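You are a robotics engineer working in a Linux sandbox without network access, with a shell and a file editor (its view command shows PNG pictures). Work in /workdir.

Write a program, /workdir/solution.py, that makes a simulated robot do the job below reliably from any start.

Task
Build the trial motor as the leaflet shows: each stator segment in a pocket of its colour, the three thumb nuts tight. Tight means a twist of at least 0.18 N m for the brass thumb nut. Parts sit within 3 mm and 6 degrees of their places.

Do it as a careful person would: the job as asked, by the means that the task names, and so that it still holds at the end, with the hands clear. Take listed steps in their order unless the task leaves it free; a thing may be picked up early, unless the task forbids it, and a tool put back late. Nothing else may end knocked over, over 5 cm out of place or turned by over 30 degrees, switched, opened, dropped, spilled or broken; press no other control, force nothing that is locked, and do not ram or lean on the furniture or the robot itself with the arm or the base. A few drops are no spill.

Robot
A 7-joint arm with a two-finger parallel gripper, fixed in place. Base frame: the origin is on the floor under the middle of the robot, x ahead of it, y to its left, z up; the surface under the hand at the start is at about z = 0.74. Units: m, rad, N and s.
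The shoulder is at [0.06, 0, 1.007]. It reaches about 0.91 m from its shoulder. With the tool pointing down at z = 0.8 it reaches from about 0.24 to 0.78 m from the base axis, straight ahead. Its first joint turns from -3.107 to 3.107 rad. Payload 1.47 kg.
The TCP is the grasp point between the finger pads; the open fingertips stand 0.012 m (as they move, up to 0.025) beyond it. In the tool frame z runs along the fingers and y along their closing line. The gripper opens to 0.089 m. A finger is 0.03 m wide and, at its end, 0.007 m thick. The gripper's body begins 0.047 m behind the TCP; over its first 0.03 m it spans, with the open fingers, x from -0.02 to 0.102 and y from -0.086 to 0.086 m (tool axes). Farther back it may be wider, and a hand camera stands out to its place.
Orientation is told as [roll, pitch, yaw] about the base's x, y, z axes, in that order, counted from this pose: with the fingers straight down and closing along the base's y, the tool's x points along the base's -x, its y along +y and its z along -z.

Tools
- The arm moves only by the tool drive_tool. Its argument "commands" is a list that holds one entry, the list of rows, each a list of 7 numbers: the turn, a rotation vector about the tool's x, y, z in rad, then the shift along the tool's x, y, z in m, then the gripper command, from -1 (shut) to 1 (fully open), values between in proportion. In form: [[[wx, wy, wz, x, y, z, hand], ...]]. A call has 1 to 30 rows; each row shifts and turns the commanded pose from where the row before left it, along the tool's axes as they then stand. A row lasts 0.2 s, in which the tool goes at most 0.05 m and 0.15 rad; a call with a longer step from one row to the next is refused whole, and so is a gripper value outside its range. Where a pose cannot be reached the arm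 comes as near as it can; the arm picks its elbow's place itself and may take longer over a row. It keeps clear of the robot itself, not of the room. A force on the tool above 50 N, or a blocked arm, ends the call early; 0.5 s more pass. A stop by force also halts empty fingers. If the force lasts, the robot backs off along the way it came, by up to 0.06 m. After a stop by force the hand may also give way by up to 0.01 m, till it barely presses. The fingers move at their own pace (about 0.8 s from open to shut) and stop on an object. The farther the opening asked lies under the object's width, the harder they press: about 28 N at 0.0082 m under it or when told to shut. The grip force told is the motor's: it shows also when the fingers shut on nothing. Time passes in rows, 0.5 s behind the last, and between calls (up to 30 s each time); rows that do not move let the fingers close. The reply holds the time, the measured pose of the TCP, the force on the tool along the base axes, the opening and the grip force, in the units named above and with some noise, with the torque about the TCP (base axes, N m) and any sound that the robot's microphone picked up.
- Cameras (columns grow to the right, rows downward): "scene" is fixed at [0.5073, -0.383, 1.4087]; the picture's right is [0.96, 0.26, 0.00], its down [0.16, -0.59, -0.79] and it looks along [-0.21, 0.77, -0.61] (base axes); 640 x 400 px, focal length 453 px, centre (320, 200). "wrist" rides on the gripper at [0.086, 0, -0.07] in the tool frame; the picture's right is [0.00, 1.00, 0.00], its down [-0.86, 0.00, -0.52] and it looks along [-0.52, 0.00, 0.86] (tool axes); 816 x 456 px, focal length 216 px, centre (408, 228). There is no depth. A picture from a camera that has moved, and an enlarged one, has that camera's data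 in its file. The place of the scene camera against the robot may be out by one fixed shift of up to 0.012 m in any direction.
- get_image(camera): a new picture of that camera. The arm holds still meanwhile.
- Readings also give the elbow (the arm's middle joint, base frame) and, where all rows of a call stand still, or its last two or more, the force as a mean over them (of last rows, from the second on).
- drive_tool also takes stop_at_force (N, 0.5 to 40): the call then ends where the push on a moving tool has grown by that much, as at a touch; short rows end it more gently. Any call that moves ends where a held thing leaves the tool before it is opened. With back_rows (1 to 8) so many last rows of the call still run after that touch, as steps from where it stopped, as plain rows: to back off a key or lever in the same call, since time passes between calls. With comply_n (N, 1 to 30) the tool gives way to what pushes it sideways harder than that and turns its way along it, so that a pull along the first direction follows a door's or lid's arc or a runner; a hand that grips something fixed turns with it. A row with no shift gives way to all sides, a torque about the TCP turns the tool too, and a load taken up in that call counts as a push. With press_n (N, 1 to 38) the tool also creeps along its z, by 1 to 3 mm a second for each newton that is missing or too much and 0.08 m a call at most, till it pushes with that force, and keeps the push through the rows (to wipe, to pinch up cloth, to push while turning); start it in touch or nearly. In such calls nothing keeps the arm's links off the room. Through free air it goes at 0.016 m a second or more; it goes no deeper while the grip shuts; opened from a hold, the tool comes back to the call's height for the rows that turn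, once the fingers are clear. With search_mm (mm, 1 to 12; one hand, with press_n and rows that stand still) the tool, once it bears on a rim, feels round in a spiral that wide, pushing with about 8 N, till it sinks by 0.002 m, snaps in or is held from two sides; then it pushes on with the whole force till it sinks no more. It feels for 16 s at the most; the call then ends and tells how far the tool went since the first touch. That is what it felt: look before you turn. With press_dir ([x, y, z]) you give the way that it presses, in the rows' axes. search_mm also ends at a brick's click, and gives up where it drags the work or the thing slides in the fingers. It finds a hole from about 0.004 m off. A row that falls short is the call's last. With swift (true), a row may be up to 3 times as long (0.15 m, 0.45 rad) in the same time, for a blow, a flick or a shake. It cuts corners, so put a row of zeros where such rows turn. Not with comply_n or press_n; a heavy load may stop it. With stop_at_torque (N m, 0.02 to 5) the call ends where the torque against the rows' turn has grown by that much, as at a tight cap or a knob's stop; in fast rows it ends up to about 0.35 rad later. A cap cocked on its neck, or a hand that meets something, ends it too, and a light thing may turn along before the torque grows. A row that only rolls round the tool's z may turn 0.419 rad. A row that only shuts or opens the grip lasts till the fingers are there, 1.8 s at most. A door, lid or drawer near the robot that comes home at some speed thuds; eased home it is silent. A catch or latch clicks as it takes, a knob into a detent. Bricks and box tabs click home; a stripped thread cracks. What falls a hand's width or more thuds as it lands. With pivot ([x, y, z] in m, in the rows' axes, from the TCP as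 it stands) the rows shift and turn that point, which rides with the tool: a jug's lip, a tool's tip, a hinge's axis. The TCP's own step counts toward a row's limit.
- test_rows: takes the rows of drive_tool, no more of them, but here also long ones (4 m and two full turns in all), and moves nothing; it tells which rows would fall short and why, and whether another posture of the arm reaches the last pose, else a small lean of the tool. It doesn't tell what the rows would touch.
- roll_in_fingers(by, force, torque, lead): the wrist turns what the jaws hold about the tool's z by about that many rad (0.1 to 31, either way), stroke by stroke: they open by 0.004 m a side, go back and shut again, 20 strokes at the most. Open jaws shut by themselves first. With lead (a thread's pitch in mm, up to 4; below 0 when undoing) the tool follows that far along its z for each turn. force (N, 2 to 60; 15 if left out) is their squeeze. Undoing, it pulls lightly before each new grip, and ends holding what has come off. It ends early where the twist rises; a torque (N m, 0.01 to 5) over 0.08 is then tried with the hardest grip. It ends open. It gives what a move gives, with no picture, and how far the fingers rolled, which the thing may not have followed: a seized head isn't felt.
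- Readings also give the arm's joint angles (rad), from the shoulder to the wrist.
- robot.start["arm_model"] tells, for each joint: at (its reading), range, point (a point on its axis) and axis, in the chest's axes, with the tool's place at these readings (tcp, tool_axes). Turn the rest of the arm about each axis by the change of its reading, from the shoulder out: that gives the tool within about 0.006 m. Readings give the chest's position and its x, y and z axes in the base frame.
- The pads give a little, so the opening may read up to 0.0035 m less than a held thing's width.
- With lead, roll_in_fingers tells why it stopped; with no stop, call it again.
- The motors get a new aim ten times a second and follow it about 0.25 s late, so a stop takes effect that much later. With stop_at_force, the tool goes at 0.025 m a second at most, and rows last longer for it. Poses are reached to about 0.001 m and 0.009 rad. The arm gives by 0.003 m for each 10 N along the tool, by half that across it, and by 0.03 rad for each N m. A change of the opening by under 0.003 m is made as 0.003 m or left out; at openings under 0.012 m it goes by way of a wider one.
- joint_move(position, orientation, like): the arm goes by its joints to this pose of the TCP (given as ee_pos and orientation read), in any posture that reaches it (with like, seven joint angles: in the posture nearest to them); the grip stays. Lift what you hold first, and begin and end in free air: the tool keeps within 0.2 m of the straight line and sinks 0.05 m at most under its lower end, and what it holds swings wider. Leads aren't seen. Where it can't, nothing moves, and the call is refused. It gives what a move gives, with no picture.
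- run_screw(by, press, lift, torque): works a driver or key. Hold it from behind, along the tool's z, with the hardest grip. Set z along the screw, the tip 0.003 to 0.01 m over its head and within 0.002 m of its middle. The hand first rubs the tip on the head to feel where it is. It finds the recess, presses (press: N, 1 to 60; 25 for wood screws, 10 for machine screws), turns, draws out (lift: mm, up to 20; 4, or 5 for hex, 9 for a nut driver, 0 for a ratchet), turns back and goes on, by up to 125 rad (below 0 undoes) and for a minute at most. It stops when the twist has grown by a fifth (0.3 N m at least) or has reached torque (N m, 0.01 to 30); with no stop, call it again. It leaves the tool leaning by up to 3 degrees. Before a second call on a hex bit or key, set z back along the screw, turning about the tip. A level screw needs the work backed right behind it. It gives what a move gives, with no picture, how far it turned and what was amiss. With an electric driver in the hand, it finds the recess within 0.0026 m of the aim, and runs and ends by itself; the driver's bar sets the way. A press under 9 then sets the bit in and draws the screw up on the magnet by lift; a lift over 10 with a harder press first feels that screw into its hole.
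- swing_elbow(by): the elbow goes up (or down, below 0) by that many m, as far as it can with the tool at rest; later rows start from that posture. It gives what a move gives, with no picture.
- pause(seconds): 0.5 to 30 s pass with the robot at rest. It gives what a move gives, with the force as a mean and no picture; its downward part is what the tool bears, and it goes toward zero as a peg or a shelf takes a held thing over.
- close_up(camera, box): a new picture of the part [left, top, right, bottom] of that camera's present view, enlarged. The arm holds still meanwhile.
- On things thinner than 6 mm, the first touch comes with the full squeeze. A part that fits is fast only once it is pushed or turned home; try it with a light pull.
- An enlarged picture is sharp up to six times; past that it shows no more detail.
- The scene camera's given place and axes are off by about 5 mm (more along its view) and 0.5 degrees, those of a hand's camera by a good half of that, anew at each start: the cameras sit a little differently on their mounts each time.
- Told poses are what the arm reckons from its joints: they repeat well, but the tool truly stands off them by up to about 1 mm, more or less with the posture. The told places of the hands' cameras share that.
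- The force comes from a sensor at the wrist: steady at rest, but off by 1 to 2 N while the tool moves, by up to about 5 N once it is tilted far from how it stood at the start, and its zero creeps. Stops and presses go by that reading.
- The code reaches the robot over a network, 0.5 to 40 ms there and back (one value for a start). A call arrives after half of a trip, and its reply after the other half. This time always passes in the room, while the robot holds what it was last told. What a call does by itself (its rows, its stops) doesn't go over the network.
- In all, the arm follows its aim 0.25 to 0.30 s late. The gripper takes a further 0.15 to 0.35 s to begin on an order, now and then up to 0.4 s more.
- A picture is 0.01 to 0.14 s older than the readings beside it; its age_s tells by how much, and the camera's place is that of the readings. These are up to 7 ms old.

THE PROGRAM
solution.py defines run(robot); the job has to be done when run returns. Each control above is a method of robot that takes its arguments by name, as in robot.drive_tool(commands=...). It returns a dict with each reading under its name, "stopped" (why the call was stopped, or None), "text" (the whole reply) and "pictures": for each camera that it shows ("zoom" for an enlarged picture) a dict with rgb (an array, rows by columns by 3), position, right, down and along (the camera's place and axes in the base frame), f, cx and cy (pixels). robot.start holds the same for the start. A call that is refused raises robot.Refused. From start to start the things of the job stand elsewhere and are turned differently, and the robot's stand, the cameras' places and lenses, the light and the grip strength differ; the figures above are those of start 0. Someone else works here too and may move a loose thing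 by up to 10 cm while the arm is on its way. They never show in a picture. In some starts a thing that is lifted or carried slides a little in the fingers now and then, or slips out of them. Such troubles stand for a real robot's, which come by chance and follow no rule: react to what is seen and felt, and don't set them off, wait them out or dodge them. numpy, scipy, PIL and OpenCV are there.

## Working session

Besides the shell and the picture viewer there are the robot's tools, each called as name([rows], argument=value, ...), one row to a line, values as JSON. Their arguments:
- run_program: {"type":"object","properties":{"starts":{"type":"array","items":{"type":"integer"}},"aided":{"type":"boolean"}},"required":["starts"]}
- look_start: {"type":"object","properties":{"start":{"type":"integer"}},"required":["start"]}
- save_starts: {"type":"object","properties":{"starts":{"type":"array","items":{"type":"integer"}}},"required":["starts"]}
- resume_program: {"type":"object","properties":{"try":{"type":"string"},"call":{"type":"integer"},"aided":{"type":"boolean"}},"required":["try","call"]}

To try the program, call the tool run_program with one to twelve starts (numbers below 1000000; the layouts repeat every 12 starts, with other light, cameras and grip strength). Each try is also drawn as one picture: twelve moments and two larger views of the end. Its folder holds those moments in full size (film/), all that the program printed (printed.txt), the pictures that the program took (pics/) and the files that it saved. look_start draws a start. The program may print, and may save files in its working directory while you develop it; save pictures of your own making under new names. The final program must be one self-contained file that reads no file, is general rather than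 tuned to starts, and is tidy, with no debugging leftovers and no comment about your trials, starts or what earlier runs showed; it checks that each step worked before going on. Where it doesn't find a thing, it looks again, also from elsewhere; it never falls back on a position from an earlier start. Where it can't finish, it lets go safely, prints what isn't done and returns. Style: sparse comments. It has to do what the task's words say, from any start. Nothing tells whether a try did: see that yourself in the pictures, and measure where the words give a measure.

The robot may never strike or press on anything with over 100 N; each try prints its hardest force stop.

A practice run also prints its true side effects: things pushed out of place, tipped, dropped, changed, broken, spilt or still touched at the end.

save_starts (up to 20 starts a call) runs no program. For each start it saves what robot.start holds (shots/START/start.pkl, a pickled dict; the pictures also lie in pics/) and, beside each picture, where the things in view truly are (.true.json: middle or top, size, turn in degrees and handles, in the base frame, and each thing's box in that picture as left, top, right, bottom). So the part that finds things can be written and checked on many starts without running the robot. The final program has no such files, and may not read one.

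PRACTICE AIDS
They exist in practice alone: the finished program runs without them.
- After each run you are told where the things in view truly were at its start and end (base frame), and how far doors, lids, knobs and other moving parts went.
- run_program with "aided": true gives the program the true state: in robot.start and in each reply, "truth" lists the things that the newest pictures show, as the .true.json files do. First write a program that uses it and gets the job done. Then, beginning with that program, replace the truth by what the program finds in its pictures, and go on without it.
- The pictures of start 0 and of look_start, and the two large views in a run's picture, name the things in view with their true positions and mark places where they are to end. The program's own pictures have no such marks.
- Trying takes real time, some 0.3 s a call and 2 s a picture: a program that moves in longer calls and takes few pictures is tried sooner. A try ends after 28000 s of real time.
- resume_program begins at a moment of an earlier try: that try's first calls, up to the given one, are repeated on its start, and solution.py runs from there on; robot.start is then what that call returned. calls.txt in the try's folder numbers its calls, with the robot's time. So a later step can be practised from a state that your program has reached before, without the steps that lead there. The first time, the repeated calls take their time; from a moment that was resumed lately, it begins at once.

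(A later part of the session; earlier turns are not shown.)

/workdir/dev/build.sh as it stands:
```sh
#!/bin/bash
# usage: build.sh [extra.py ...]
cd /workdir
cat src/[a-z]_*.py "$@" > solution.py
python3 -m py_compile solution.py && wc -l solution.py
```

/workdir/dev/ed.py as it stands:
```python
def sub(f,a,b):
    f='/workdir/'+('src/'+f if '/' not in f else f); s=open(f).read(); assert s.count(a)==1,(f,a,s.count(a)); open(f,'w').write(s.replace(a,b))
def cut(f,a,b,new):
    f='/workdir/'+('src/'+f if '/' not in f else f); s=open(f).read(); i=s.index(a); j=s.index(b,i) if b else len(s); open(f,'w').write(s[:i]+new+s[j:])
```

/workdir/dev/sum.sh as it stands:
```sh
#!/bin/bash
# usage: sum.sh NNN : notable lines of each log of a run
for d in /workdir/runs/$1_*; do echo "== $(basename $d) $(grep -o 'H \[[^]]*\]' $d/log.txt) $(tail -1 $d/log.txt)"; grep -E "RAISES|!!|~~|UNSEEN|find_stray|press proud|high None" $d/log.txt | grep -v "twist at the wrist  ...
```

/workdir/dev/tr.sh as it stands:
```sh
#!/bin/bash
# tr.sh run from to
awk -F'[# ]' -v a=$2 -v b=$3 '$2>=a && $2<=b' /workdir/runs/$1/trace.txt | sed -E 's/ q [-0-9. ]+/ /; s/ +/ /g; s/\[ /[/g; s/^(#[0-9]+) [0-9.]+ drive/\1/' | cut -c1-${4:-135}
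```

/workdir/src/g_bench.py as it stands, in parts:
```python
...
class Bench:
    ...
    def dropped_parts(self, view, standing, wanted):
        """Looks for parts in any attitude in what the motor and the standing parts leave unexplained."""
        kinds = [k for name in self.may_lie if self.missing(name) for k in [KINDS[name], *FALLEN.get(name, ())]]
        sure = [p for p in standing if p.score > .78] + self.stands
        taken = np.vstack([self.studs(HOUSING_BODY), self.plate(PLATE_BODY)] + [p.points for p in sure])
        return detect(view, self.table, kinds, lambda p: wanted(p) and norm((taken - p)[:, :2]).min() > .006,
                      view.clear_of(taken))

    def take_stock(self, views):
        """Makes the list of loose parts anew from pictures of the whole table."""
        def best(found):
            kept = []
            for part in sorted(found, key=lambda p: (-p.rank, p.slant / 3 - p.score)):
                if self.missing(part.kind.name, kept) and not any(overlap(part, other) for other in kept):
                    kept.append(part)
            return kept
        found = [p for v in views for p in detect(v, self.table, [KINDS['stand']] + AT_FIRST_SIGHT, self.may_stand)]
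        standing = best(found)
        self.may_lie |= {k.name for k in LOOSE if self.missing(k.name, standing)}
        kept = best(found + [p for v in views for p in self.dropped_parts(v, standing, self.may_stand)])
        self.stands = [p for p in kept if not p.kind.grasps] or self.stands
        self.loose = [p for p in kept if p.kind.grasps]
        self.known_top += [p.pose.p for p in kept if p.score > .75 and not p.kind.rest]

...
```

```bash
cd /workdir/dev; cat > e1.py <<'EOF'
from ed import *
sub('g_bench.py', '''        """Makes the list of loose parts anew from pictures of the whole table."""
        def best(found):
            kept = []
            for part in sorted(found, key=lambda p: (-p.rank, p.slant / 3 - p.score)):
''', '''        """Makes the list of loose parts anew from pictures of the whole table; those not seen again stay on it."""
        def best(found, known=()):
            kept = []
            for part in [*sorted(found, key=lambda p: (-p.rank, p.slant / 3 - p.score)), *known]:
''')
sub('g_bench.py', '''self.dropped_parts(v, standing, self.may_stand)])
''', '''self.dropped_parts(v, standing, self.may_stand)], self.loose)
''')
EOF
python3 e1.py; cd ..; grep -E "rotor|rot" runs/075_start1097/log.txt | cut -c1-170 | sed -n 1,40p; grep -E "^#(47[0-9]) |^#46[5-9] " runs/075_start1090/log.txt | cut -c1-170; dev/tr.sh 075_start1090 464 476
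```

```text
#35 t76 take_stock 20 shi90(702,342) rin100(549,208) rot/0/90(853,196) red86(291,509) yel90(323,721) yel84(336,618) red80(105,621) blu87(127,535) red70(350,386) yel73(171
#450 t847 take_stock 11 shi91(702,342) rin100(549,208) rot/0/90(853,196) blu/1/63(303,540) bea95(361,290) nut75(605,104) nut75(452,308) nut77(844,169) spa96(705,141) spa1
#490 ---- rotor
#492 t945 notice rot/0/98(853,196) nut73(844,169) | 10
#492 t945 approach rot/0/98(853,196) lean 0.80 tw 0.9 cost 1.6 open 64 suits 0 rights () 
#499 t965 put_down RAISES the rotor has left the fingers [283.2 481.9 843.5] w2.9
#502 t973 notice rot/0/99(260,526) | 10
#510 ---- rotor
#512 t992 notice rot/0/84(259,526) | 10
#512 t992 approach rot/0/84(259,526) lean 0.00 tw -0.1 cost 0.0 open 64 suits 0 rights () 
#522 t1014 put_down rot/0/100(241,396) q[ 0.1  0.  -0. ]
#524 t1016 notice rot/0/80(206,412) | 11
#547 t1056 take_stock 10 shi75(702,343) rin100(549,208) rot/0/93(206,412) bea100(361,291) nut87(451,308) nut90(844,169) nut74(605,104) spa100(563,78) spa100(650,143) spa1
#555 t1078 approach rot/0/93(206,412) lean 0.52 tw 0.1 cost 0.0 open 28 suits 1 rights () 
#564 t1098 notice rot/0/99(237,484) | 10
#570 ---- rotor
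#572 t1114 notice rot/0/85(237,484) | 10
#572 t1114 approach rot/0/85(237,484) lean 0.52 tw 0.1 cost 0.0 open 28 suits 1 rights () 
#593 t1156 inspect rotor 0.87 high -0.8 
#735 t1387 press proud -0.0 rotor 0N
#784 t1451 press proud -0.3 rotor 0N
#934 t2286 press proud -0.2 rotor 0N
#466 t826 press proud -0.1 rotor 0N
#468 t831 notice bea97(140,502) | 4
#468 t831 approach bea97(140,502) lean 0.00 tw 1.4 cost 0.0 open 48 suits 1 rights () 
#472 t836 take RAISES the bearing is not between the fingers [140.1 502.2 774.3] w47.6
#473 ---- bearing
#478 t852 press proud -0.2 rotor 0N
#464 9 [450.1 449.3 961.8] [0.1 0. 150. ] F [-0.2 0.1 0.4] T [-2. -4. 0.] w0.0 g20 
#465 26 [450.6 449.4 903.1] [0.1 0. 150. ] F [-0.3 0.1 0.4] T [0. -4. 0.] w0.0 g20 stopped in row 26: the force on the tool changed by 
#466 5 [450.1 449. 963. ] [0.1 0. 150. ] F [-0.1 0.1 0.2] T [0. -1. 0.] w0.0 g20 
#467 15 [140.3 501.2 825.9] [0.2 0.2 180. ] F [-0.3 -0.1 0.3] T [1. -4. 0.] w47.6 g0 
#469 3 [140.3 502.2 789.2] [0.2 0.1 -177.7] F [-0.2 0. 0.4] T [1. -3. 1.] w47.6 g0 
#470 6 [140.2 502.2 774.3] [0.2 0.1 -177.7] F [-0.2 0. 0.4] T [0. -3. 0.] w47.6 g0 
#471 1 [140.1 502.2 774.3] [0.2 0.1 -177.7] F [-0.1 0. 0.4] T [0. -2. 0.] w0.0 g20 
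#472 1 [140.1 502.2 774.3] [0.2 0.1 -177.7] F [-0.2 0. 0.3] T [1. -3. 0.] w47.6 g0 
#473 9 [140.6 501.8 930.7] [0.2 0.2 -177.7] F [-0.1 -0.1 0.2] T [2. -1. -1.] w47.6 g0 
#474 1 [140.6 501.8 930.6] [0.2 0.2 -177.7] F [-0.2 -0.1 0.2] T [2. -2. 0.] w0.0 g22 
#475 15 [449.5 449.3 961.4] [-0.3 0.1 150.1] F [-0.3 0.1 0.3] T [-1. -4. 0.] w0.0 g21 
#476 2 [450.2 448.6 961.8] [0.2 -0.2 150.1] F [-0.3 0.1 0.1] T [-1. -4. 0.] w0.0 g21 
```

```bash
cd /workdir; mkdir -p dev/old/src18 && cp src/*.py dev/old/src18/; dev/build.sh dev/log.py
```

```text
2121 solution.py
```

run_program(starts=[1099,1100,1101,1102,1103,1104,1105,1106,1107,1108,1109,1110])

```text
start 1099: the program ran to its end; ended at 1706 s after 670 calls; force stops 0; side effects: none; picture: runs/076_start1099/film.png
truly, at the start (base frame, m): trial motor housing middle [0.414, 0.414, 0.794], turned -45.0 degrees; red stator segment middle [0.238, 0.634, 0.762], turned 121.0 degrees; yellow stator segment middle [0.321, 0.57, 0.762], turned 26.0 degrees; blue stator segment middle [0.502, 0.554, 0.762], turned -83.0 degrees; red stator segment middle [0.313, 0.287, 0.762], turned -131.0 degrees; yellow stator segment middle [0.433, 0.667, 0.762], turned 62.0 degrees; blue stator segment middle [0.137, 0.629, 0.762], turned 50.0 degrees; red stator segment middle [0.281, 0.382, 0.762], turned 45.0 degrees; yellow stator segment middle [0.027, 0.658, 0.762], turned 42.0 degrees; blue stator segment middle [0.184, 0.516, 0.762], turned 130.0 degrees; motor bearing middle [0.035, 0.563, 0.748], turned 45.0 degrees; motor bearing middle [0.574, 0.285, 0.748], turned 141.0 degrees; magnet rotor middle [0.69, 0.284, 0.799], turned -120.0 degrees; terminal ring middle [0.47, 0.207, 0.749], turned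 -30.0 degrees; three-armed end shield middle [0.606, 0.422, 0.749], turned -113.0 degrees; white spacer middle [0.645, 0.137, 0.748], turned 85.0 degrees
truly, at the end (base frame, m): trial motor housing middle [0.414, 0.414, 0.794], turned -45.0 degrees; red stator segment middle [0.442, 0.443, 0.792], turned -45.0 degrees; blue stator segment middle [0.454, 0.418, 0.792], turned -85.0 degrees; red stator segment middle [0.424, 0.375, 0.792], turned -165.0 degrees; yellow stator segment middle [0.447, 0.39, 0.792], turned -125.0 degrees; blue stator segment middle [0.39, 0.448, 0.792], turned 35.0 degrees; red stator segment middle [0.374, 0.424, 0.792], turned 75.0 degrees; yellow stator segment middle [0.417, 0.455, 0.792], turned -4.0 degrees; blue stator segment middle [0.396, 0.376, 0.792], turned 156.0 degrees; motor bearing middle [0.414, 0.414, 0.852], turned 9.0 degrees; magnet rotor middle [0.414, 0.414, 0.819], turned -89.0 degrees; terminal ring middle [0.426, 0.411, 0.822], turned -45.0 degrees; three-armed end shield middle [0.427, 0.41, 0.843], turned -45.0 degrees; white spacer middle [0.453, 0.359, 0.826], turned 49.0 degrees; brass thumb nut middle [0.442, 0.474, 0.848], turned -160.0 degrees; brass thumb nut middle [0.347, 0.408, 0.848], turned 5.0 degrees
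The motor is built, and its nuts are tight.

start 1100: the program ran to its end; ended at 1907 s after 735 calls; force stops 0; side effects: none; picture: runs/076_start1100/film.png
truly, at the start (base frame, m): trial motor housing middle [0.535, 0.15, 0.794], turned -90.0 degrees; red stator segment middle [0.391, 0.238, 0.762], turned -167.0 degrees; yellow stator segment middle [0.393, 0.515, 0.762], turned -66.0 degrees; blue stator segment middle [0.7, 0.511, 0.762], turned -126.0 degrees; red stator segment middle [0.398, 0.361, 0.762], turned 118.0 degrees; yellow stator segment middle [0.412, 0.446, 0.762], turned 128.0 degrees; blue stator segment middle [0.329, 0.266, 0.762], turned -111.0 degrees; red stator segment middle [0.507, 0.293, 0.762], turned -22.0 degrees; yellow stator segment middle [0.616, 0.442, 0.762], turned 127.0 degrees; blue stator segment middle [0.601, 0.291, 0.762], turned -130.0 degrees; motor bearing middle [0.691, 0.343, 0.748], turned -75.0 degrees; motor bearing middle [0.578, 0.366, 0.748], turned 47.0 degrees; magnet rotor middle [0.367, 0.045, 0.799], turned 28.0 degrees; terminal ring middle [0.463, -0.117, 0.749], turned 2.0 degrees; three-armed end shield middle [0.643, -0.043, 0.749], turned -118.0 degrees; white spacer middle [0.538, -0.228, 0.748], turned -30.0 degrees
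truly, at the end (base frame, m): trial motor housing middle [0.535, 0.15, 0.794], turned -90.0 degrees; yellow stator segment middle [0.542, 0.11, 0.792], turned -170.0 degrees; blue stator segment middle [0.542, 0.19, 0.792], turned -10.0 degrees; red stator segment middle [0.515, 0.114, 0.792], turned 149.0 degrees; yellow stator segment middle [0.497, 0.164, 0.792], turned 71.0 degrees; blue stator segment middle [0.566, 0.123, 0.792], turned -131.0 degrees; red stator segment middle [0.576, 0.149, 0.792], turned -90.0 degrees; yellow stator segment middle [0.566, 0.177, 0.792], turned -50.0 degrees; blue stator segment middle [0.498, 0.136, 0.792], turned 110.0 degrees; motor bearing middle [0.535, 0.15, 0.852], turned -88.0 degrees; magnet rotor middle [0.535, 0.15, 0.819], turned 30.0 degrees; terminal ring middle [0.541, 0.161, 0.822], turned 30.0 degrees; three-armed end shield middle [0.541, 0.138, 0.843], turned -90.0 degrees; white spacer middle [0.598, 0.173, 0.826], turned 19.0 degrees; white spacer middle [0.524, 0.084, 0.826], turned -142.0 degrees; brass thumb nut middle [0.523, 0.084, 0.848], turned -175.0 degrees
Trying again, as the nut is not between the fingers.
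Trying again, as the nut is not between the fingers.
Trying again, as the nut is not between the fingers.
The motor is built, and its nuts are tight.

start 1101: the program ran to its end; ended at 1951 s after 760 calls; force stops 0; side effects: none; picture: runs/076_start1101/film.png
truly, at the start (base frame, m): trial motor housing middle [0.449, 0.308, 0.794], turned -45.0 degrees; red stator segment middle [0.539, 0.501, 0.762], turned -23.0 degrees; yellow stator segment middle [0.202, 0.599, 0.762], turned 13.0 degrees; blue stator segment middle [0.313, 0.519, 0.762], turned 129.0 degrees; red stator segment middle [0.581, 0.423, 0.762], turned 39.0 degrees; yellow stator segment middle [0.242, 0.504, 0.762], turned 30.0 degrees; blue stator segment middle [0.124, 0.418, 0.762], turned -175.0 degrees; red stator segment middle [0.119, 0.577, 0.762], turned 20.0 degrees; yellow stator segment middle [0.392, 0.448, 0.762], turned -146.0 degrees; blue stator segment middle [0.194, 0.341, 0.762], turned 38.0 degrees; motor bearing middle [0.151, 0.507, 0.748], turned 105.0 degrees; motor bearing middle [0.341, 0.206, 0.748], turned 152.0 degrees; magnet rotor middle [0.64, -0.07, 0.799], turned 6.0 degrees; terminal ring middle [0.474, 0.077, 0.749], turned -10.0 degrees; three-armed end shield middle [0.658, 0.209, 0.749], turned -29.0 degrees; white spacer middle [0.709, 0.092, 0.748], turned 141.0 degrees
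truly, at the end (base frame, m): trial motor housing middle [0.449, 0.308, 0.794], turned -45.0 degrees; red stator segment middle [0.409, 0.319, 0.792], turned 75.0 degrees; yellow stator segment middle [0.453, 0.348, 0.792], turned -5.0 degrees; blue stator segment middle [0.432, 0.271, 0.792], turned 154.0 degrees; yellow stator segment middle [0.413, 0.291, 0.792], turned 115.0 degrees; blue stator segment middle [0.425, 0.341, 0.792], turned 35.0 degrees; red stator segment middle [0.478, 0.337, 0.792], turned -45.0 degrees; yellow stator segment middle [0.483, 0.284, 0.792], turned -125.0 degrees; blue stator segment middle [0.489, 0.311, 0.792], turned -85.0 degrees; motor bearing middle [0.45, 0.308, 0.852], turned 151.0 degrees; magnet rotor middle [0.45, 0.308, 0.819], turned 48.0 degrees; terminal ring middle [0.447, 0.32, 0.822], turned 75.0 degrees; three-armed end shield middle [0.462, 0.304, 0.843], turned -45.0 degrees; white spacer middle [0.477, 0.369, 0.826], turned 153.0 degrees; brass thumb nut middle [0.477, 0.368, 0.848], turned 15.0 degrees; brass thumb nut middle [0.382, 0.302, 0.848], turned 83.0 degrees
Trying again, as the red has left the fingers.
Trying again, as the red has left the fingers.
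Trying again, as the yellow has left the fingers.
The motor is built, and its nuts are tight.

start 1102: the program ran to its end; ended at 1661 s after 671 calls; force stops 1, the hardest at 89 N; side effects: none; picture: runs/076_start1102/film.png
truly, at the start (base frame, m): trial motor housing middle [0.449, 0.449, 0.794], turned -45.0 degrees; red stator segment middle [0.232, 0.708, 0.762], turned 140.0 degrees; yellow stator segment middle [0.178, 0.624, 0.762], turned -15.0 degrees; blue stator segment middle [0.306, 0.516, 0.762], turned -53.0 degrees; red stator segment middle [0.374, 0.553, 0.762], turned 150.0 degrees; yellow stator segment middle [0.158, 0.792, 0.762], turned -141.0 degrees; blue stator segment middle [0.564, 0.513, 0.762], turned -120.0 degrees; red stator segment middle [0.067, 0.689, 0.762], turned -83.0 degrees; yellow stator segment middle [0.438, 0.611, 0.762], turned -70.0 degrees; blue stator segment middle [0.262, 0.598, 0.762], turned -66.0 degrees; motor bearing middle [0.14, 0.501, 0.748], turned 81.0 degrees; motor bearing middle [0.263, 0.381, 0.748], turned -53.0 degrees; magnet rotor middle [0.83, 0.162, 0.799], turned -123.0 degrees; terminal ring middle [0.531, 0.247, 0.749], turned -137.0 degrees; three-armed end shield middle [0.644, 0.393, 0.749], turned -42.0 degrees; white spacer middle [0.735, -0.012, 0.748], turned 59.0 degrees
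truly, at the end (base frame, m): trial motor housing middle [0.449, 0.449, 0.794], turned -45.0 degrees; red stator segment middle [0.409, 0.46, 0.792], turned 75.0 degrees; yellow stator segment middle [0.453, 0.49, 0.792], turned -5.0 degrees; blue stator segment middle [0.432, 0.411, 0.792], turned 155.0 degrees; red stator segment middle [0.478, 0.478, 0.792], turned -45.0 degrees; blue stator segment middle [0.425, 0.482, 0.792], turned 35.0 degrees; red stator segment middle [0.46, 0.409, 0.792], turned -165.0 degrees; yellow stator segment middle [0.482, 0.426, 0.792], turned -124.0 degrees; blue stator segment middle [0.489, 0.453, 0.792], turned -85.0 degrees; motor bearing middle [0.45, 0.449, 0.852], turned 56.0 degrees; magnet rotor middle [0.449, 0.449, 0.819], turned -88.0 degrees; terminal ring middle [0.439, 0.441, 0.822], turned -165.0 degrees; three-armed end shield middle [0.462, 0.445, 0.843], turned -45.0 degrees; white spacer middle [0.488, 0.395, 0.826], turned 106.0 degrees; white spacer middle [0.477, 0.509, 0.826], turned 91.0 degrees; brass thumb nut middle [0.487, 0.394, 0.848], turned 11.0 degrees
Trying again, as the arm was stopped: stopped in row 1: the force on the tool passed its limit at 89 N (the readings are from after the stop); the commanded pose is now the measured one.
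The motor is built, and its nuts are tight.

start 1103: the program ran to its end; ended at 1785 s after 697 calls; force stops 0; side effects: none; picture: runs/076_start1103/film.png
truly, at the start (base frame, m): trial motor housing middle [0.414, 0.414, 0.794], turned -45.0 degrees; red stator segment middle [0.247, 0.491, 0.762], turned 47.0 degrees; yellow stator segment middle [0.284, 0.691, 0.762], turned 11.0 degrees; blue stator segment middle [0.373, 0.692, 0.762], turned 157.0 degrees; red stator segment middle [0.122, 0.695, 0.762], turned -52.0 degrees; yellow stator segment middle [0.496, 0.496, 0.762], turned -33.0 degrees; blue stator segment middle [0.192, 0.414, 0.762], turned 89.0 degrees; red stator segment middle [0.337, 0.556, 0.762], turned -137.0 degrees; yellow stator segment middle [0.13, 0.54, 0.762], turned -91.0 degrees; blue stator segment middle [0.427, 0.602, 0.762], turned -24.0 degrees; motor bearing middle [0.117, 0.469, 0.748], turned -120.0 degrees; motor bearing middle [0.323, 0.635, 0.748], turned -67.0 degrees; magnet rotor middle [0.797, 0.163, 0.799], turned 37.0 degrees; terminal ring middle [0.423, 0.241, 0.749], turned 138.0 degrees; three-armed end shield middle [0.598, 0.351, 0.749], turned 120.0 degrees; white spacer middle [0.491, 0.065, 0.748], turned 36.0 degrees
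truly, at the end (base frame, m): trial motor housing middle [0.414, 0.414, 0.794], turned -45.0 degrees; red stator segment middle [0.375, 0.424, 0.792], turned 75.0 degrees; red stator segment middle [0.443, 0.443, 0.792], turned -45.0 degrees; yellow stator segment middle [0.417, 0.455, 0.792], turned -5.0 degrees; blue stator segment middle [0.39, 0.447, 0.792], turned 35.0 degrees; red stator segment middle [0.424, 0.374, 0.792], turned -165.0 degrees; yellow stator segment middle [0.447, 0.39, 0.792], turned -125.0 degrees; blue stator segment middle [0.454, 0.417, 0.792], turned -85.0 degrees; motor bearing middle [0.414, 0.414, 0.852], turned -91.0 degrees; magnet rotor middle [0.414, 0.414, 0.819], turned 73.0 degrees; terminal ring middle [0.405, 0.406, 0.822], turned -165.0 degrees; three-armed end shield middle [0.411, 0.427, 0.843], turned 75.0 degrees; white spacer middle [0.347, 0.408, 0.826], turned 82.0 degrees; white spacer middle [0.442, 0.475, 0.826], turned -7.0 degrees; white spacer middle [0.453, 0.359, 0.826], turned 134.0 degrees; brass thumb nut middle [0.452, 0.359, 0.848], turned -95.0 degrees
Trying again, as the bearing has left the fingers.
Trying again, as the yellow has left the fingers.
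Trying again, as the blue has left the fingers.
The motor is built, and its nuts are tight.

start 1104: the program ran to its end; ended at 1848 s after 729 calls; force stops 0; side effects: none; picture: runs/076_start1104/film.png
truly, at the start (base frame, m): trial motor housing middle [0.308, 0.449, 0.794], turned -45.0 degrees; red stator segment middle [0.45, 0.518, 0.762], turned -33.0 degrees; yellow stator segment middle [0.125, 0.451, 0.762], turned -56.0 degrees; blue stator segment middle [0.125, 0.668, 0.762], turned -125.0 degrees; red stator segment middle [0.214, 0.609, 0.762], turned -87.0 degrees; yellow stator segment middle [0.214, 0.704, 0.762], turned -6.0 degrees; blue stator segment middle [-0.052, 0.567, 0.762], turned -65.0 degrees; red stator segment middle [0.091, 0.533, 0.762], turned 35.0 degrees; yellow stator segment middle [0.347, 0.639, 0.762], turned -59.0 degrees; blue stator segment middle [0.052, 0.685, 0.762], turned -120.0 degrees; motor bearing middle [0.02, 0.504, 0.748], turned 162.0 degrees; motor bearing middle [0.237, 0.367, 0.748], turned 118.0 degrees; magnet rotor middle [0.629, 0.214, 0.799], turned 55.0 degrees; terminal ring middle [0.337, 0.265, 0.749], turned 153.0 degrees; three-armed end shield middle [0.506, 0.388, 0.749], turned 25.0 degrees; white spacer middle [0.463, 0.162, 0.748], turned 165.0 degrees
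truly, at the end (base frame, m): trial motor housing middle [0.308, 0.449, 0.794], turned -45.0 degrees; red stator segment middle [0.336, 0.477, 0.792], turned -45.0 degrees; yellow stator segment middle [0.341, 0.426, 0.792], turned -126.0 degrees; blue stator segment middle [0.29, 0.412, 0.792], turned 155.0 degrees; red stator segment middle [0.318, 0.41, 0.792], turned -165.0 degrees; yellow stator segment middle [0.271, 0.432, 0.792], turned 115.0 degrees; blue stator segment middle [0.348, 0.452, 0.792], turned -85.0 degrees; red stator segment middle [0.268, 0.46, 0.792], turned 75.0 degrees; yellow stator segment middle [0.312, 0.49, 0.792], turned -5.0 degrees; blue stator segment middle [0.284, 0.482, 0.792], turned 35.0 degrees; motor bearing middle [0.308, 0.45, 0.852], turned 139.0 degrees; magnet rotor middle [0.308, 0.45, 0.819], turned 94.0 degrees; terminal ring middle [0.298, 0.44, 0.822], turned -165.0 degrees; three-armed end shield middle [0.305, 0.462, 0.843], turned 75.0 degrees; white spacer middle [0.336, 0.51, 0.826], turned -154.0 degrees; white spacer middle [0.241, 0.443, 0.826], turned -54.0 degrees
Trying again, as the yellow has left the fingers.
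Trying again, as the blue has left the fingers.
The motor is built, and its nuts are tight.

start 1105: the program ran to its end; ended at 1909 s after 795 calls; force stops 0; side effects: none; picture: runs/076_start1105/film.png
truly, at the start (base frame, m): trial motor housing middle [0.535, 0.15, 0.794], turned -90.0 degrees; red stator segment middle [0.42, 0.212, 0.762], turned -99.0 degrees; yellow stator segment middle [0.383, 0.305, 0.762], turned -13.0 degrees; blue stator segment middle [0.502, 0.421, 0.762], turned -105.0 degrees; red stator segment middle [0.569, 0.39, 0.762], turned 73.0 degrees; yellow stator segment middle [0.426, 0.424, 0.762], turned -61.0 degrees; blue stator segment middle [0.607, 0.588, 0.762], turned 0.0 degrees; red stator segment middle [0.411, 0.585, 0.762], turned -130.0 degrees; yellow stator segment middle [0.461, 0.318, 0.762], turned -121.0 degrees; blue stator segment middle [0.653, 0.437, 0.762], turned 59.0 degrees; motor bearing middle [0.645, 0.244, 0.748], turned 135.0 degrees; motor bearing middle [0.339, 0.195, 0.748], turned 38.0 degrees; magnet rotor middle [0.811, -0.165, 0.799], turned -84.0 degrees; terminal ring middle [0.392, 0.06, 0.749], turned 0.0 degrees; three-armed end shield middle [0.58, -0.021, 0.749], turned -162.0 degrees; white spacer middle [0.648, -0.147, 0.748], turned 160.0 degrees
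truly, at the end (base frame, m): trial motor housing middle [0.535, 0.15, 0.794], turned -90.0 degrees; red stator segment middle [0.575, 0.15, 0.792], turned -90.0 degrees; yellow stator segment middle [0.542, 0.11, 0.792], turned -170.0 degrees; blue stator segment middle [0.567, 0.124, 0.792], turned -130.0 degrees; red stator segment middle [0.515, 0.186, 0.792], turned 30.0 degrees; yellow stator segment middle [0.567, 0.176, 0.792], turned -49.0 degrees; red stator segment middle [0.515, 0.115, 0.792], turned 150.0 degrees; blue stator segment middle [0.542, 0.19, 0.792], turned -10.0 degrees; motor bearing middle [0.535, 0.15, 0.852], turned 124.0 degrees; magnet rotor middle [0.535, 0.15, 0.819], turned -46.0 degrees; terminal ring middle [0.541, 0.16, 0.822], turned 30.0 degrees; three-armed end shield middle [0.541, 0.138, 0.843], turned -90.0 degrees; white spacer middle [0.598, 0.173, 0.826], turned -168.0 degrees; white spacer middle [0.523, 0.084, 0.826], turned 21.0 degrees; brass thumb nut middle [0.523, 0.084, 0.848], turned 8.0 degrees; brass thumb nut middle [0.484, 0.193, 0.848], turned 134.0 degrees
Trying again, as the bearing does not sit right.
The motor is built, and its nuts are tight.

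start 1106: the program ran to its end; ended at 1841 s after 747 calls; force stops 0; side effects: none; picture: runs/076_start1106/film.png
truly, at the start (base frame, m): trial motor housing middle [0.535, 0.1, 0.794], turned -90.0 degrees; red stator segment middle [0.366, 0.419, 0.762], turned 145.0 degrees; yellow stator segment middle [0.513, -0.013, 0.762], turned -9.0 degrees; blue stator segment middle [0.616, 0.497, 0.762], turned 85.0 degrees; red stator segment middle [0.671, 0.002, 0.762], turned 11.0 degrees; yellow stator segment middle [0.571, 0.215, 0.762], turned -71.0 degrees; blue stator segment middle [0.73, 0.344, 0.762], turned 114.0 degrees; red stator segment middle [0.691, 0.253, 0.762], turned 108.0 degrees; yellow stator segment middle [0.645, 0.155, 0.762], turned -159.0 degrees; blue stator segment middle [0.47, 0.323, 0.762], turned -43.0 degrees; motor bearing middle [0.464, 0.391, 0.748], turned -99.0 degrees; motor bearing middle [0.673, 0.068, 0.748], turned 46.0 degrees; magnet rotor middle [0.605, -0.379, 0.799], turned -174.0 degrees; terminal ring middle [0.394, -0.2, 0.749], turned 33.0 degrees; three-armed end shield middle [0.573, -0.133, 0.749], turned -92.0 degrees; white spacer middle [0.333, 0.032, 0.748], turned 121.0 degrees
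truly, at the end (base frame, m): trial motor housing middle [0.535, 0.1, 0.794], turned -90.0 degrees; red stator segment middle [0.515, 0.065, 0.792], turned 150.0 degrees; blue stator segment middle [0.542, 0.141, 0.792], turned -10.0 degrees; red stator segment middle [0.514, 0.135, 0.792], turned 30.0 degrees; yellow stator segment middle [0.566, 0.126, 0.792], turned -50.0 degrees; blue stator segment middle [0.497, 0.086, 0.792], turned 110.0 degrees; red stator segment middle [0.576, 0.1, 0.792], turned -89.0 degrees; yellow stator segment middle [0.542, 0.06, 0.792], turned -170.0 degrees; blue stator segment middle [0.566, 0.073, 0.792], turned -130.0 degrees; motor bearing middle [0.536, 0.1, 0.852], turned 47.0 degrees; magnet rotor middle [0.536, 0.1, 0.819], turned -128.0 degrees; terminal ring middle [0.541, 0.11, 0.822], turned 30.0 degrees; three-armed end shield middle [0.541, 0.088, 0.843], turned -90.0 degrees; white spacer middle [0.599, 0.123, 0.826], turned 123.0 degrees; white spacer middle [0.524, 0.034, 0.826], turned 164.0 degrees; white spacer middle [0.484, 0.143, 0.826], turned 157.0 degrees
Trying again, as the bearing has left the fingers.
Trying again, as the red has left the fingers.
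Trying again, as the nut has left the fingers.
The motor is built, and its nuts are tight.

start 1107: the program ran to its end; ended at 1566 s after 609 calls; force stops 0; side effects: none; picture: runs/076_start1107/film.png
truly, at the start (base frame, m): trial motor housing middle [0.343, 0.414, 0.794], turned -45.0 degrees; red stator segment middle [0.237, 0.575, 0.762], turned -95.0 degrees; yellow stator segment middle [0.164, 0.405, 0.762], turned 5.0 degrees; blue stator segment middle [0.303, 0.651, 0.762], turned -120.0 degrees; red stator segment middle [0.015, 0.536, 0.762], turned -1.0 degrees; yellow stator segment middle [0.161, 0.664, 0.762], turned -103.0 degrees; blue stator segment middle [0.101, 0.598, 0.762], turned 105.0 degrees; red stator segment middle [0.049, 0.678, 0.762], turned 76.0 degrees; yellow stator segment middle [0.422, 0.539, 0.762], turned 176.0 degrees; blue stator segment middle [0.196, 0.719, 0.762], turned -165.0 degrees; motor bearing middle [0.37, 0.571, 0.748], turned -39.0 degrees; motor bearing middle [0.223, 0.275, 0.748], turned 78.0 degrees; magnet rotor middle [0.542, 0.034, 0.799], turned -17.0 degrees; terminal ring middle [0.448, 0.214, 0.749], turned 51.0 degrees; three-armed end shield middle [0.542, 0.337, 0.749], turned -137.0 degrees; white spacer middle [0.601, 0.132, 0.748], turned 35.0 degrees
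truly, at the end (base frame, m): trial motor housing middle [0.343, 0.414, 0.794], turned -45.0 degrees; red stator segment middle [0.353, 0.374, 0.792], turned -165.0 degrees; yellow stator segment middle [0.347, 0.454, 0.792], turned -5.0 degrees; blue stator segment middle [0.384, 0.417, 0.792], turned -85.0 degrees; red stator segment middle [0.371, 0.442, 0.792], turned -45.0 degrees; yellow stator segment middle [0.305, 0.397, 0.792], turned 115.0 degrees; blue stator segment middle [0.319, 0.447, 0.792], turned 35.0 degrees; red stator segment middle [0.303, 0.425, 0.792], turned 75.0 degrees; yellow stator segment middle [0.377, 0.39, 0.792], turned -125.0 degrees; blue stator segment middle [0.326, 0.376, 0.792], turned 155.0 degrees; motor bearing middle [0.344, 0.414, 0.852], turned -46.0 degrees; magnet rotor middle [0.343, 0.414, 0.819], turned 40.0 degrees; terminal ring middle [0.34, 0.425, 0.822], turned 75.0 degrees; three-armed end shield middle [0.333, 0.405, 0.843], turned -165.0 degrees; white spacer middle [0.371, 0.474, 0.826], turned 101.0 degrees; white spacer middle [0.277, 0.408, 0.826], turned 67.0 degrees
The motor is built, and its nuts are tight.

start 1108: the program ran to its end; ended at 1689 s after 659 calls; force stops 0; side effects: none; picture: runs/076_start1108/film.png
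truly, at the start (base frame, m): trial motor housing middle [0.484, 0.343, 0.794], turned -45.0 degrees; red stator segment middle [0.339, 0.413, 0.762], turned -72.0 degrees; yellow stator segment middle [0.213, 0.519, 0.762], turned -130.0 degrees; blue stator segment middle [0.324, 0.263, 0.762], turned -44.0 degrees; red stator segment middle [0.603, 0.466, 0.762], turned -136.0 degrees; yellow stator segment middle [0.193, 0.459, 0.762], turned -129.0 degrees; blue stator segment middle [0.103, 0.446, 0.762], turned 134.0 degrees; red stator segment middle [0.368, 0.565, 0.762], turned -141.0 degrees; yellow stator segment middle [0.489, 0.516, 0.762], turned 56.0 degrees; blue stator segment middle [0.324, 0.609, 0.762], turned 2.0 degrees; motor bearing middle [0.569, 0.418, 0.748], turned -106.0 degrees; motor bearing middle [0.386, 0.46, 0.748], turned 59.0 degrees; magnet rotor middle [0.874, 0.324, 0.799], turned -164.0 degrees; terminal ring middle [0.542, 0.129, 0.749], turned -55.0 degrees; three-armed end shield middle [0.704, 0.262, 0.749], turned -62.0 degrees; white spacer middle [0.724, -0.041, 0.748], turned -99.0 degrees
truly, at the end (base frame, m): trial motor housing middle [0.484, 0.343, 0.794], turned -45.0 degrees; red stator segment middle [0.513, 0.371, 0.792], turned -45.0 degrees; yellow stator segment middle [0.518, 0.32, 0.792], turned -125.0 degrees; blue stator segment middle [0.524, 0.347, 0.792], turned -85.0 degrees; red stator segment middle [0.444, 0.354, 0.792], turned 75.0 degrees; yellow stator segment middle [0.447, 0.326, 0.792], turned 115.0 degrees; blue stator segment middle [0.467, 0.306, 0.792], turned 155.0 degrees; red stator segment middle [0.495, 0.304, 0.792], turned -166.0 degrees; blue stator segment middle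 [0.461, 0.377, 0.792], turned 35.0 degrees; motor bearing middle [0.484, 0.343, 0.852], turned -105.0 degrees; magnet rotor middle [0.484, 0.343, 0.819], turned -133.0 degrees; terminal ring middle [0.496, 0.34, 0.822], turned -45.0 degrees; three-armed end shield middle [0.497, 0.339, 0.843], turned -45.0 degrees; brass thumb nut middle [0.513, 0.404, 0.848], turned -163.0 degrees; brass thumb nut middle [0.523, 0.288, 0.848], turned 16.0 degrees; brass thumb nut middle [0.418, 0.337, 0.848], turned -120.0 degrees
The motor is built, and its nuts are tight.

start 1109: the program ran to its end; ended at 2050 s after 822 calls; force stops 0; side effects: none; picture: runs/076_start1109/film.png
truly, at the start (base frame, m): trial motor housing middle [0.449, 0.449, 0.794], turned -45.0 degrees; red stator segment middle [0.292, 0.51, 0.762], turned 128.0 degrees; yellow stator segment middle [0.173, 0.702, 0.762], turned 10.0 degrees; blue stator segment middle [0.401, 0.794, 0.762], turned 98.0 degrees; red stator segment middle [0.106, 0.622, 0.762], turned 162.0 degrees; yellow stator segment middle [0.337, 0.619, 0.762], turned 100.0 degrees; blue stator segment middle [0.476, 0.64, 0.762], turned -105.0 degrees; red stator segment middle [0.35, 0.386, 0.762], turned 20.0 degrees; yellow stator segment middle [0.324, 0.722, 0.762], turned 125.0 degrees; blue stator segment middle [0.126, 0.536, 0.762], turned -103.0 degrees; motor bearing middle [0.253, 0.399, 0.748], turned 95.0 degrees; motor bearing middle [0.361, 0.291, 0.748], turned -135.0 degrees; magnet rotor middle [0.853, 0.196, 0.764], turned -125.0 degrees; terminal ring middle [0.555, 0.22, 0.749], turned 35.0 degrees; three-armed end shield middle [0.708, 0.354, 0.749], turned 36.0 degrees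; white spacer middle [0.651, 0.143, 0.748], turned -12.0 degrees
truly, at the end (base frame, m): trial motor housing middle [0.449, 0.449, 0.794], turned -45.0 degrees; red stator segment middle [0.478, 0.478, 0.792], turned -45.0 degrees; yellow stator segment middle [0.453, 0.49, 0.792], turned -5.0 degrees; blue stator segment middle [0.425, 0.483, 0.792], turned 35.0 degrees; red stator segment middle [0.459, 0.41, 0.792], turned -165.0 degrees; blue stator segment middle [0.431, 0.412, 0.792], turned 156.0 degrees; yellow stator segment middle [0.482, 0.425, 0.792], turned -125.0 degrees; blue stator segment middle [0.49, 0.453, 0.792], turned -85.0 degrees; motor bearing middle [0.449, 0.45, 0.852], turned 84.0 degrees; magnet rotor middle [0.449, 0.449, 0.819], turned -27.0 degrees; terminal ring middle [0.446, 0.462, 0.822], turned 75.0 degrees; three-armed end shield middle [0.446, 0.462, 0.843], turned 75.0 degrees; white spacer middle [0.478, 0.509, 0.826], turned -70.0 degrees; brass thumb nut middle [0.382, 0.443, 0.848], turned 173.0 degrees; brass thumb nut middle [0.487, 0.394, 0.848], turned -119.0 degrees; brass thumb nut middle [0.477, 0.51, 0.848], turned -62.0 degrees
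Trying again, as the nut has left the fingers.
Trying again, as the nut has left the fingers.
Trying again, as the nut has left the fingers.
The motor is built, and its nuts are tight.

start 1110: the program ran to its end; ended at 1770 s after 689 calls; force stops 0; side effects: none; picture: runs/076_start1110/film.png
truly, at the start (base frame, m): trial motor housing middle [0.378, 0.449, 0.794], turned -45.0 degrees; red stator segment middle [0.221, 0.427, 0.762], turned -35.0 degrees; yellow stator segment middle [0.294, 0.251, 0.762], turned -129.0 degrees; blue stator segment middle [0.015, 0.661, 0.762], turned -30.0 degrees; red stator segment middle [0.333, 0.675, 0.762], turned 76.0 degrees; yellow stator segment middle [0.175, 0.39, 0.762], turned -96.0 degrees; blue stator segment middle [0.445, 0.589, 0.762], turned 31.0 degrees; red stator segment middle [0.16, 0.811, 0.762], turned 131.0 degrees; yellow stator segment middle [0.258, 0.725, 0.762], turned 5.0 degrees; blue stator segment middle [0.484, 0.542, 0.762], turned -9.0 degrees; motor bearing middle [0.281, 0.346, 0.748], turned -173.0 degrees; motor bearing middle [0.16, 0.53, 0.748], turned 113.0 degrees; magnet rotor middle [0.788, 0.199, 0.764], turned -119.0 degrees; terminal ring middle [0.431, 0.208, 0.749], turned -177.0 degrees; three-armed end shield middle [0.573, 0.37, 0.749], turned -73.0 degrees; white spacer middle [0.724, 0.355, 0.748], turned -71.0 degrees
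truly, at the end (base frame, m): trial motor housing middle [0.378, 0.449, 0.794], turned -45.0 degrees; red stator segment middle [0.407, 0.478, 0.792], turned -45.0 degrees; yellow stator segment middle [0.382, 0.489, 0.792], turned -5.0 degrees; blue stator segment middle [0.419, 0.453, 0.792], turned -85.0 degrees; red stator segment middle [0.338, 0.46, 0.792], turned 75.0 degrees; yellow stator segment middle [0.411, 0.426, 0.792], turned -125.0 degrees; blue stator segment middle [0.355, 0.482, 0.792], turned 35.0 degrees; red stator segment middle [0.388, 0.409, 0.792], turned -165.0 degrees; yellow stator segment middle [0.342, 0.432, 0.792], turned 115.0 degrees; blue stator segment middle [0.361, 0.412, 0.792], turned 155.0 degrees; motor bearing middle [0.379, 0.448, 0.852], turned 89.0 degrees; magnet rotor middle [0.378, 0.448, 0.819], turned -138.0 degrees; terminal ring middle [0.37, 0.441, 0.822], turned -165.0 degrees; three-armed end shield middle [0.391, 0.444, 0.843], turned -45.0 degrees; white spacer middle [0.407, 0.509, 0.826], turned -48.0 degrees; white spacer middle [0.416, 0.394, 0.826], turned -60.0 degrees
The motor is built, and its nuts are tight.
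```

```bash
cd /workdir; dev/sum.sh 076 150 10
```

```text
== 076_start1099 H [413.  413.8 739.9] cpu 46
== 076_start1100 H [535.9 149.4 739.9] cpu 61
   !! #534 roll_in_fingers the grip shut on nothing
   ~~ #534 heard: thud
#534 t1252 turn RAISES the nut is not between the fingers [600.1 175.7 879. ] w0.0
#536 t1254 inspect nut 0.16 high None 
   !! #587 roll_in_fingers the grip shut on nothing
   ~~ #587 heard: thud
#587 t1384 turn RAISES the nut is not between the fingers [599.8 175.7 878.3] w0.0
#589 t1386 inspect nut 0.14 high None 
#601 t1412 take RAISES the nut is not between the fingers [750.4 194.5 774.3] w39.5
== 076_start1101 H [449.4 307.7 739.9] cpu 78
#124 t232 inspect red 0.09 high None 
== 076_start1102 H [448.1 449.6 739.8] cpu 45
   !! #461 drive_tool stopped in row 1: the force on the tool passed its limit at 89 N (the readings are from after the stop); the c
#461 t815 press RAISES the arm was stopped: stopped in row 1: the force on the tool passed its limit at 89 N (the readings are from after the stop); t
== 076_start1103 H [414.4 413.6 740. ] cpu 61
== 076_start1104 H [308.2 450.2 740. ] cpu 68
== 076_start1105 H [533.8 149.7 739.3] cpu 48
#468 t817 press proud 26.1 bearing 35N
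#484 t838 press proud 25.0 bearing 39N
#499 t860 press proud 24.5 bearing 43N
#515 t883 press proud 24.0 bearing 47N
#531 t902 press proud 24.2 bearing 51N
#546 t922 press proud 23.2 bearing 55N
#564 t944 press proud 24.3 bearing 59N
#579 t964 press proud 22.8 bearing 63N
#591 t984 find_stray [534.3 144.5 853.2] size [35.6 28.7 34. ] 
== 076_start1106 H [534.7  99.6 739.7] cpu 63
   !! #706 roll_in_fingers it turns too hard, or the strokes slip, at about 0.25 N m
== 076_start1107 H [343.  413.7 738.9] cpu 44
== 076_start1108 H [484.3 343.3 739.9] cpu 58
#246 t444 inspect blue 0.18 high None 
== 076_start1109 H [448.8 449.6 740.1] cpu 71
== 076_start1110 H [378.4 449.6 740. ] cpu 59
#200 t372 inspect yellow 0.10 high None 
```

```bash
cd /workdir; grep -E "^#4[4-7][0-9] " runs/076_start1102/log.txt | cut -c1-150; grep -E "^#(45[4-9]|46[0-8]) " runs/076_start1102/trace.txt | cut -c1-250
```

```text
#442 t783 take w43.7 F[-0.4 -0.1 -1.2] q[-0.2  0.2 -1.5]
#444 t787 measure_load  0.85>0.85 d[ 0.2 -0.8 -0.3] r[0.1 0.1 0. ] w43.7 
#446 t793 foot 93.5 F[0.1 0.  0.1]
#449 t796 inspect shield 0.69 high -0.4 
#456 ---- bearing
#461 t815 press RAISES the arm was stopped: stopped in row 1: the force on the tool passed its limit at 89 N (the readings are from after the stop); t
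#462 ---- bearing
#470 t830 press proud -0.1 rotor 0N
#472 t834 notice bea95(138,501) | 4
#472 t834 approach bea95(138,501) lean 0.00 tw -1.4 cost 0.0 open 48 suits 1 rights () 
#476 t840 take w31.2 F[-0.2 -0.3 -0.4] q[ 0.  -0.  -1.4]
#478 t845 measure_load  0.95>0.95 d[-0.5 -0.5  0.3] r[ 0.   0.1 -0. ] w31.2 
#455 803.5 drive 10 [534.5 416.  953.6] [ -0.2  11.6 -62.4] F [ 0.  -0.4  0.1] T [ 7. -3.  0.] w88.9 g0 q 0.83 0.56 -0.25 1.34 0.35 1.25 -1.55 
#457 805.7 drive 1 [534.5 416.  953.7] [ -0.2  11.6 -62.4] F [ 0.1 -0.5  0.2] T [ 7. -3.  0.] w0.0 g23 q 0.83 0.56 -0.25 1.34 0.35 1.25 -1.55 
#458 808.0 drive 9 [447.7 448.9 961.1] [  0.1   0.  -59.7] F [ 0.  -0.1  0.3] T [ 1. -3.  0.] w0.0 g23 q 1.05 0.43 -0.25 1.50 0.11 1.22 -1.31 
#459 809.0 drive 2 [447.7 450.1 961.9] [  0.1   0.  -60.2] F [ 0.2 -0.5  0.4] T [7. 0. 0.] w0.0 g23 q 1.05 0.44 -0.25 1.49 0.11 1.23 -1.30 
#460 814.8 drive 26 [449.3 451.5 911.6] [  0.9   0.1 -60.1] F [1.1 0.6 2.8] T [2. 6. 5.] w0.0 g23 q 1.07 0.47 -0.26 1.59 0.13 1.08 -1.31 stopped in row 26: the force on the tool changed by as much as was asked; the commanded pose now lies on the row'
#461 815.3 drive 5 [449.5 447.7 902.2] [  0.1   0.  -60.2] F [0.  0.1 0.9] T [ 0. -3.  1.] w0.0 g22 q 1.07 0.48 -0.26 1.60 0.14 1.08 -1.32 stopped in row 1: the force on the tool passed its limit at 89 N (the readings are from after the stop); the co
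#462 816.4 drive 3 [448.6 448.  929.8] [  0.1   0.  -60.2] F [0.1 0.  0.4] T [ 0. -2.  0.] w0.0 g23 q 1.06 0.46 -0.26 1.56 0.12 1.14 -1.31 
#463 817.2 drive 1 [448.7 448.1 929.7] [  0.1   0.  -60.2] F [ 0.1 -0.1  0.4] T [ 2. -2.  0.] w0.0 g22 q 1.06 0.46 -0.26 1.56 0.12 1.14 -1.31 
#464 819.1 drive 7 [447.3 450.7 961.6] [ -0.1  -0.3 -60.1] F [-0.1 -0.1  0.4] T [ 2. -4.  0.] w0.0 g23 q 1.06 0.44 -0.25 1.48 0.11 1.23 -1.30 
#465 820.0 drive 2 [448.7 449.  961.3] [  0.3   0.1 -60.1] F [-0.1 -0.1  0.3] T [ 3. -6.  1.] w0.0 g23 q 1.06 0.43 -0.25 1.50 0.11 1.22 -1.30 
#466 820.9 drive 2 [447.5 450.3 961.2] [ -0.5   0.  -60.1] F [ 0.2 -0.4  0.4] T [7. 1. 0.] w0.0 g22 q 1.05 0.45 -0.25 1.48 0.12 1.24 -1.30 
#467 821.8 drive 2 [448.5 449.1 961.2] [  0.2   0.1 -59.6] F [ 0.1 -0.3  0.4] T [ 4. -4.  1.] w0.0 g22 q 1.05 0.43 -0.25 1.50 0.11 1.22 -1.31 
#468 822.8 drive 2 [447.4 450.4 961.4] [  0.   -0.3 -60.1] F [-0.2 -0.2  0.2] T [ 4. -8.  0.] w0.0 g23 q 1.06 0.44 -0.25 1.48 0.11 1.23 -1.30 
```

```bash
cd /workdir; grep -E "^#(4[3-6][0-9]|5[89][0-9]|6[0-3][0-9]) " runs/076_start1105/log.txt | cut -c1-150; dev/tr.sh 076_start1105 438 468 120
```

```text
#432 t771 press proud 0.0 rotor 0N
#434 t776 notice bea90(643,243) | 4
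#434 t776 approach bea90(643,243) lean 0.00 tw 0.3 cost 0.0 open 48 suits 1 rights () 
#438 t782 take w31.6 F[ 0.   0.  -0.5] q[ 0.1 -0.1  0.3]
#440 t786 measure_load  0.94>0.94 d[-0.4  0.2  0.3] r[-0.   0.1 -0. ] w31.6 
#445 t792 foot 133.0 F[0.5 0.2 0.6]
#445 t792 foot 133.0 F[0.5 0.2 0.6]
#450 t796 push left 2.6 w30.8
#465 t814 push left 31.0 w14.8
#468 t817 press proud 26.1 bearing 35N
#581 t968 notice nut62(462,-135) | 3
#584 t976 notice  | 3
#591 t984 find_stray [534.3 144.5 853.2] size [35.6 28.7 34. ] 
#600 t1004 take w30.8 F[-0.3 -0.4 -0.4] q[0.  0.  1.9]
#604 t1015 put_down bea/-1/100(687,94) q[-0.1  0.1  2. ]
#604 ---- bearing
#608 t1027 press proud 0.1 rotor 0N
#610 t1031 notice bea93(687,97) | 4
#612 t1033 notice bea94(687,97) | 4
#612 t1033 approach bea94(687,97) lean 0.00 tw 2.2 cost 0.0 open 48 suits 1 rights () 
#616 t1039 take w31.6 F[-0.4 -0.4 -0.3] q[-0.1  0.1  2.1]
#618 t1043 measure_load  0.95>0.95 d[-0.8  1.   0.3] r[-0.   0.1 -0. ] w31.6 
#620 t1046 foot 131.0 F[-1.1  0.3  0.6]
#620 t1046 foot 131.0 F[-1.1  0.3  0.6]
#626 t1051 push left 3.0 w31.2
#438 3 [644.2 243.9 788.1] [-0.1 0.2 -172.8] F [0. 0. -0.5] T [0. 2. 0.] w31.6 g27 
#439 15 [532.6 149.8 927.6] [-0.1 0.2 -179.9] F [0. 0.1 -0.6] T [-2. 1. 0.] w31.6 g27 
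#441 2 [534.7 149.9 918.9] [-0.1 0.2 -179.9] F [0. 0. -0.4] T [1. 1. 2.] w31.6 g28 
#442 2 [534.9 149.5 920.8] [-0.1 0.2 -179.9] F [-0.1 0. -0.5] T [-1. -1. 0.] w31.6 g27 
#443 2 [533.1 150.2 920.3] [0.3 0.4 179.6] F [-0.2 0.2 -0.4] T [-3. -3. 1.] w31.6 g27 
#444 2 [534.1 150.5 919. ] [0. -0.3 -179.9] F [-0.3 -0.6 -0.3] T [8. -3. 1.] w31.6 g27 
#445 17 [534.7 149.8 906.9] [0. -0.3 -179.9] F [0.5 0.2 0.6] T [0. 5. 1.] w31.6 g27 stopped in row 9: the force on the t
#446 1 [534.7 149.8 906.9] [0. 0. -179.9] F [-0.3 0.1 6.6] T [-1. 4. 0.] w31.6 g27 
#447 1 [534.6 149.9 906.3] [0. 0.2 -180. ] F [-1.1 -1.4 10.7] T [-2. -2. 1.] w31.6 g28 
#448 1 [534.2 149.6 904.4] [-0.2 0.4 -180. ] F [0.1 -1.6 10.7] T [3. -2. 2.] w30.8 g26 
#449 1 [534.9 148.4 904.2] [-0.2 0.4 180. ] F [-0.1 -2.2 14. ] T [0. 7. 1.] w30.8 g26 
#450 2 [533.9 149.5 904.5] [0.2 -0.1 -180. ] F [1.2 -1.1 1.1] T [-10. -12. -1.] w30.8 g26 
#451 1 [533.8 149.8 904.5] [-0.3 -0.3 -179.9] F [0.1 0.1 0.2] T [-1. 1. 0.] w42.4 g0 
#452 5 [533.7 149.6 974.4] [-0.3 -0.3 -180. ] F [-0.2 0.2 -0.1] T [-4. -2. 0.] w42.4 g0 
#453 1 [533.7 149.6 974.4] [-0.3 -0.3 -180. ] F [-0.4 0.3 0.1] T [-5. -6. 0.] w15.2 g0 
#454 7 [532.9 149.7 923.4] [0.1 0.1 -180. ] F [-0.5 -0.1 0.4] T [1. -6. 1.] w15.2 g0 
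#455 2 [534.3 149.7 923.7] [-0.3 0. -179.9] F [0. 0. 0.] T [0. 2. 1.] w15.2 g0 
#456 18 [534.6 150.1 916.4] [-0.4 0. -180. ] F [-0.4 -0.2 0.8] T [3. -1. 1.] w15.2 g0 stopped in row 5: the force on the
#457 1 [534.3 150. 916.2] [-0.5 0.4 -179.9] F [0.8 0. 5.4] T [11. -4. 1.] w15.2 g0 
#458 1 [534.5 150.2 915.5] [-0.6 0.6 -179.9] F [-1.1 1. 10.2] T [4. -1. -2.] w15.2 g0 
#459 1 [534.5 150.3 915.4] [-0.5 0.7 -179.9] F [-1.7 -0.2 16.2] T [-4. 3. 1.] w15.2 g0 
#460 1 [534.3 150.2 914.9] [-0.5 1.1 -180. ] F [-1.1 0. 20.7] T [-10. 4. 0.] w15.6 g1 
#461 1 [534.2 150.1 912.4] [-0.6 1.3 -180. ] F [-0.8 0.2 21.8] T [-6. -4. 2.] w16.0 g1 
#462 1 [533.9 149.9 911.5] [-0.7 1.5 -179.9] F [-0.8 0.4 27.2] T [-10. 2. 2.] w16.0 g2 
#463 1 [533.5 152.5 909.9] [-1.1 1.5 -179.8] F [-1.8 3.5 29.8] T [18. 7. 4.] w12.8 g2 
#464 1 [533.4 152.2 909.8] [-1.1 1.7 -179.6] F [-2.6 3.7 34.5] T [20. 11. 1.] w12.0 g2 
#465 3 [533.7 148.6 910.5] [0. 0.1 179.8] F [-0.6 -0.2 3.1] T [-4. -3. 0.] w14.8 g0 
#466 2 [533.4 148.7 914.6] [0. 0. 179.9] F [-0.3 0. 0.3] T [0. -2. 0.] w14.8 g0 
#467 15 [533.4 149.7 910.6] [0. 0. 179.9] F [-0.5 -0.2 0.7] T [2. -2. 0.] w14.8 g0 stopped in row 4: the force on the to
#468 4 [533.8 148.9 971. ] [0. 0.1 179.9] F [-0.4 0. 0.5] T [0. -4. 0.] w14.8 g0 
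```

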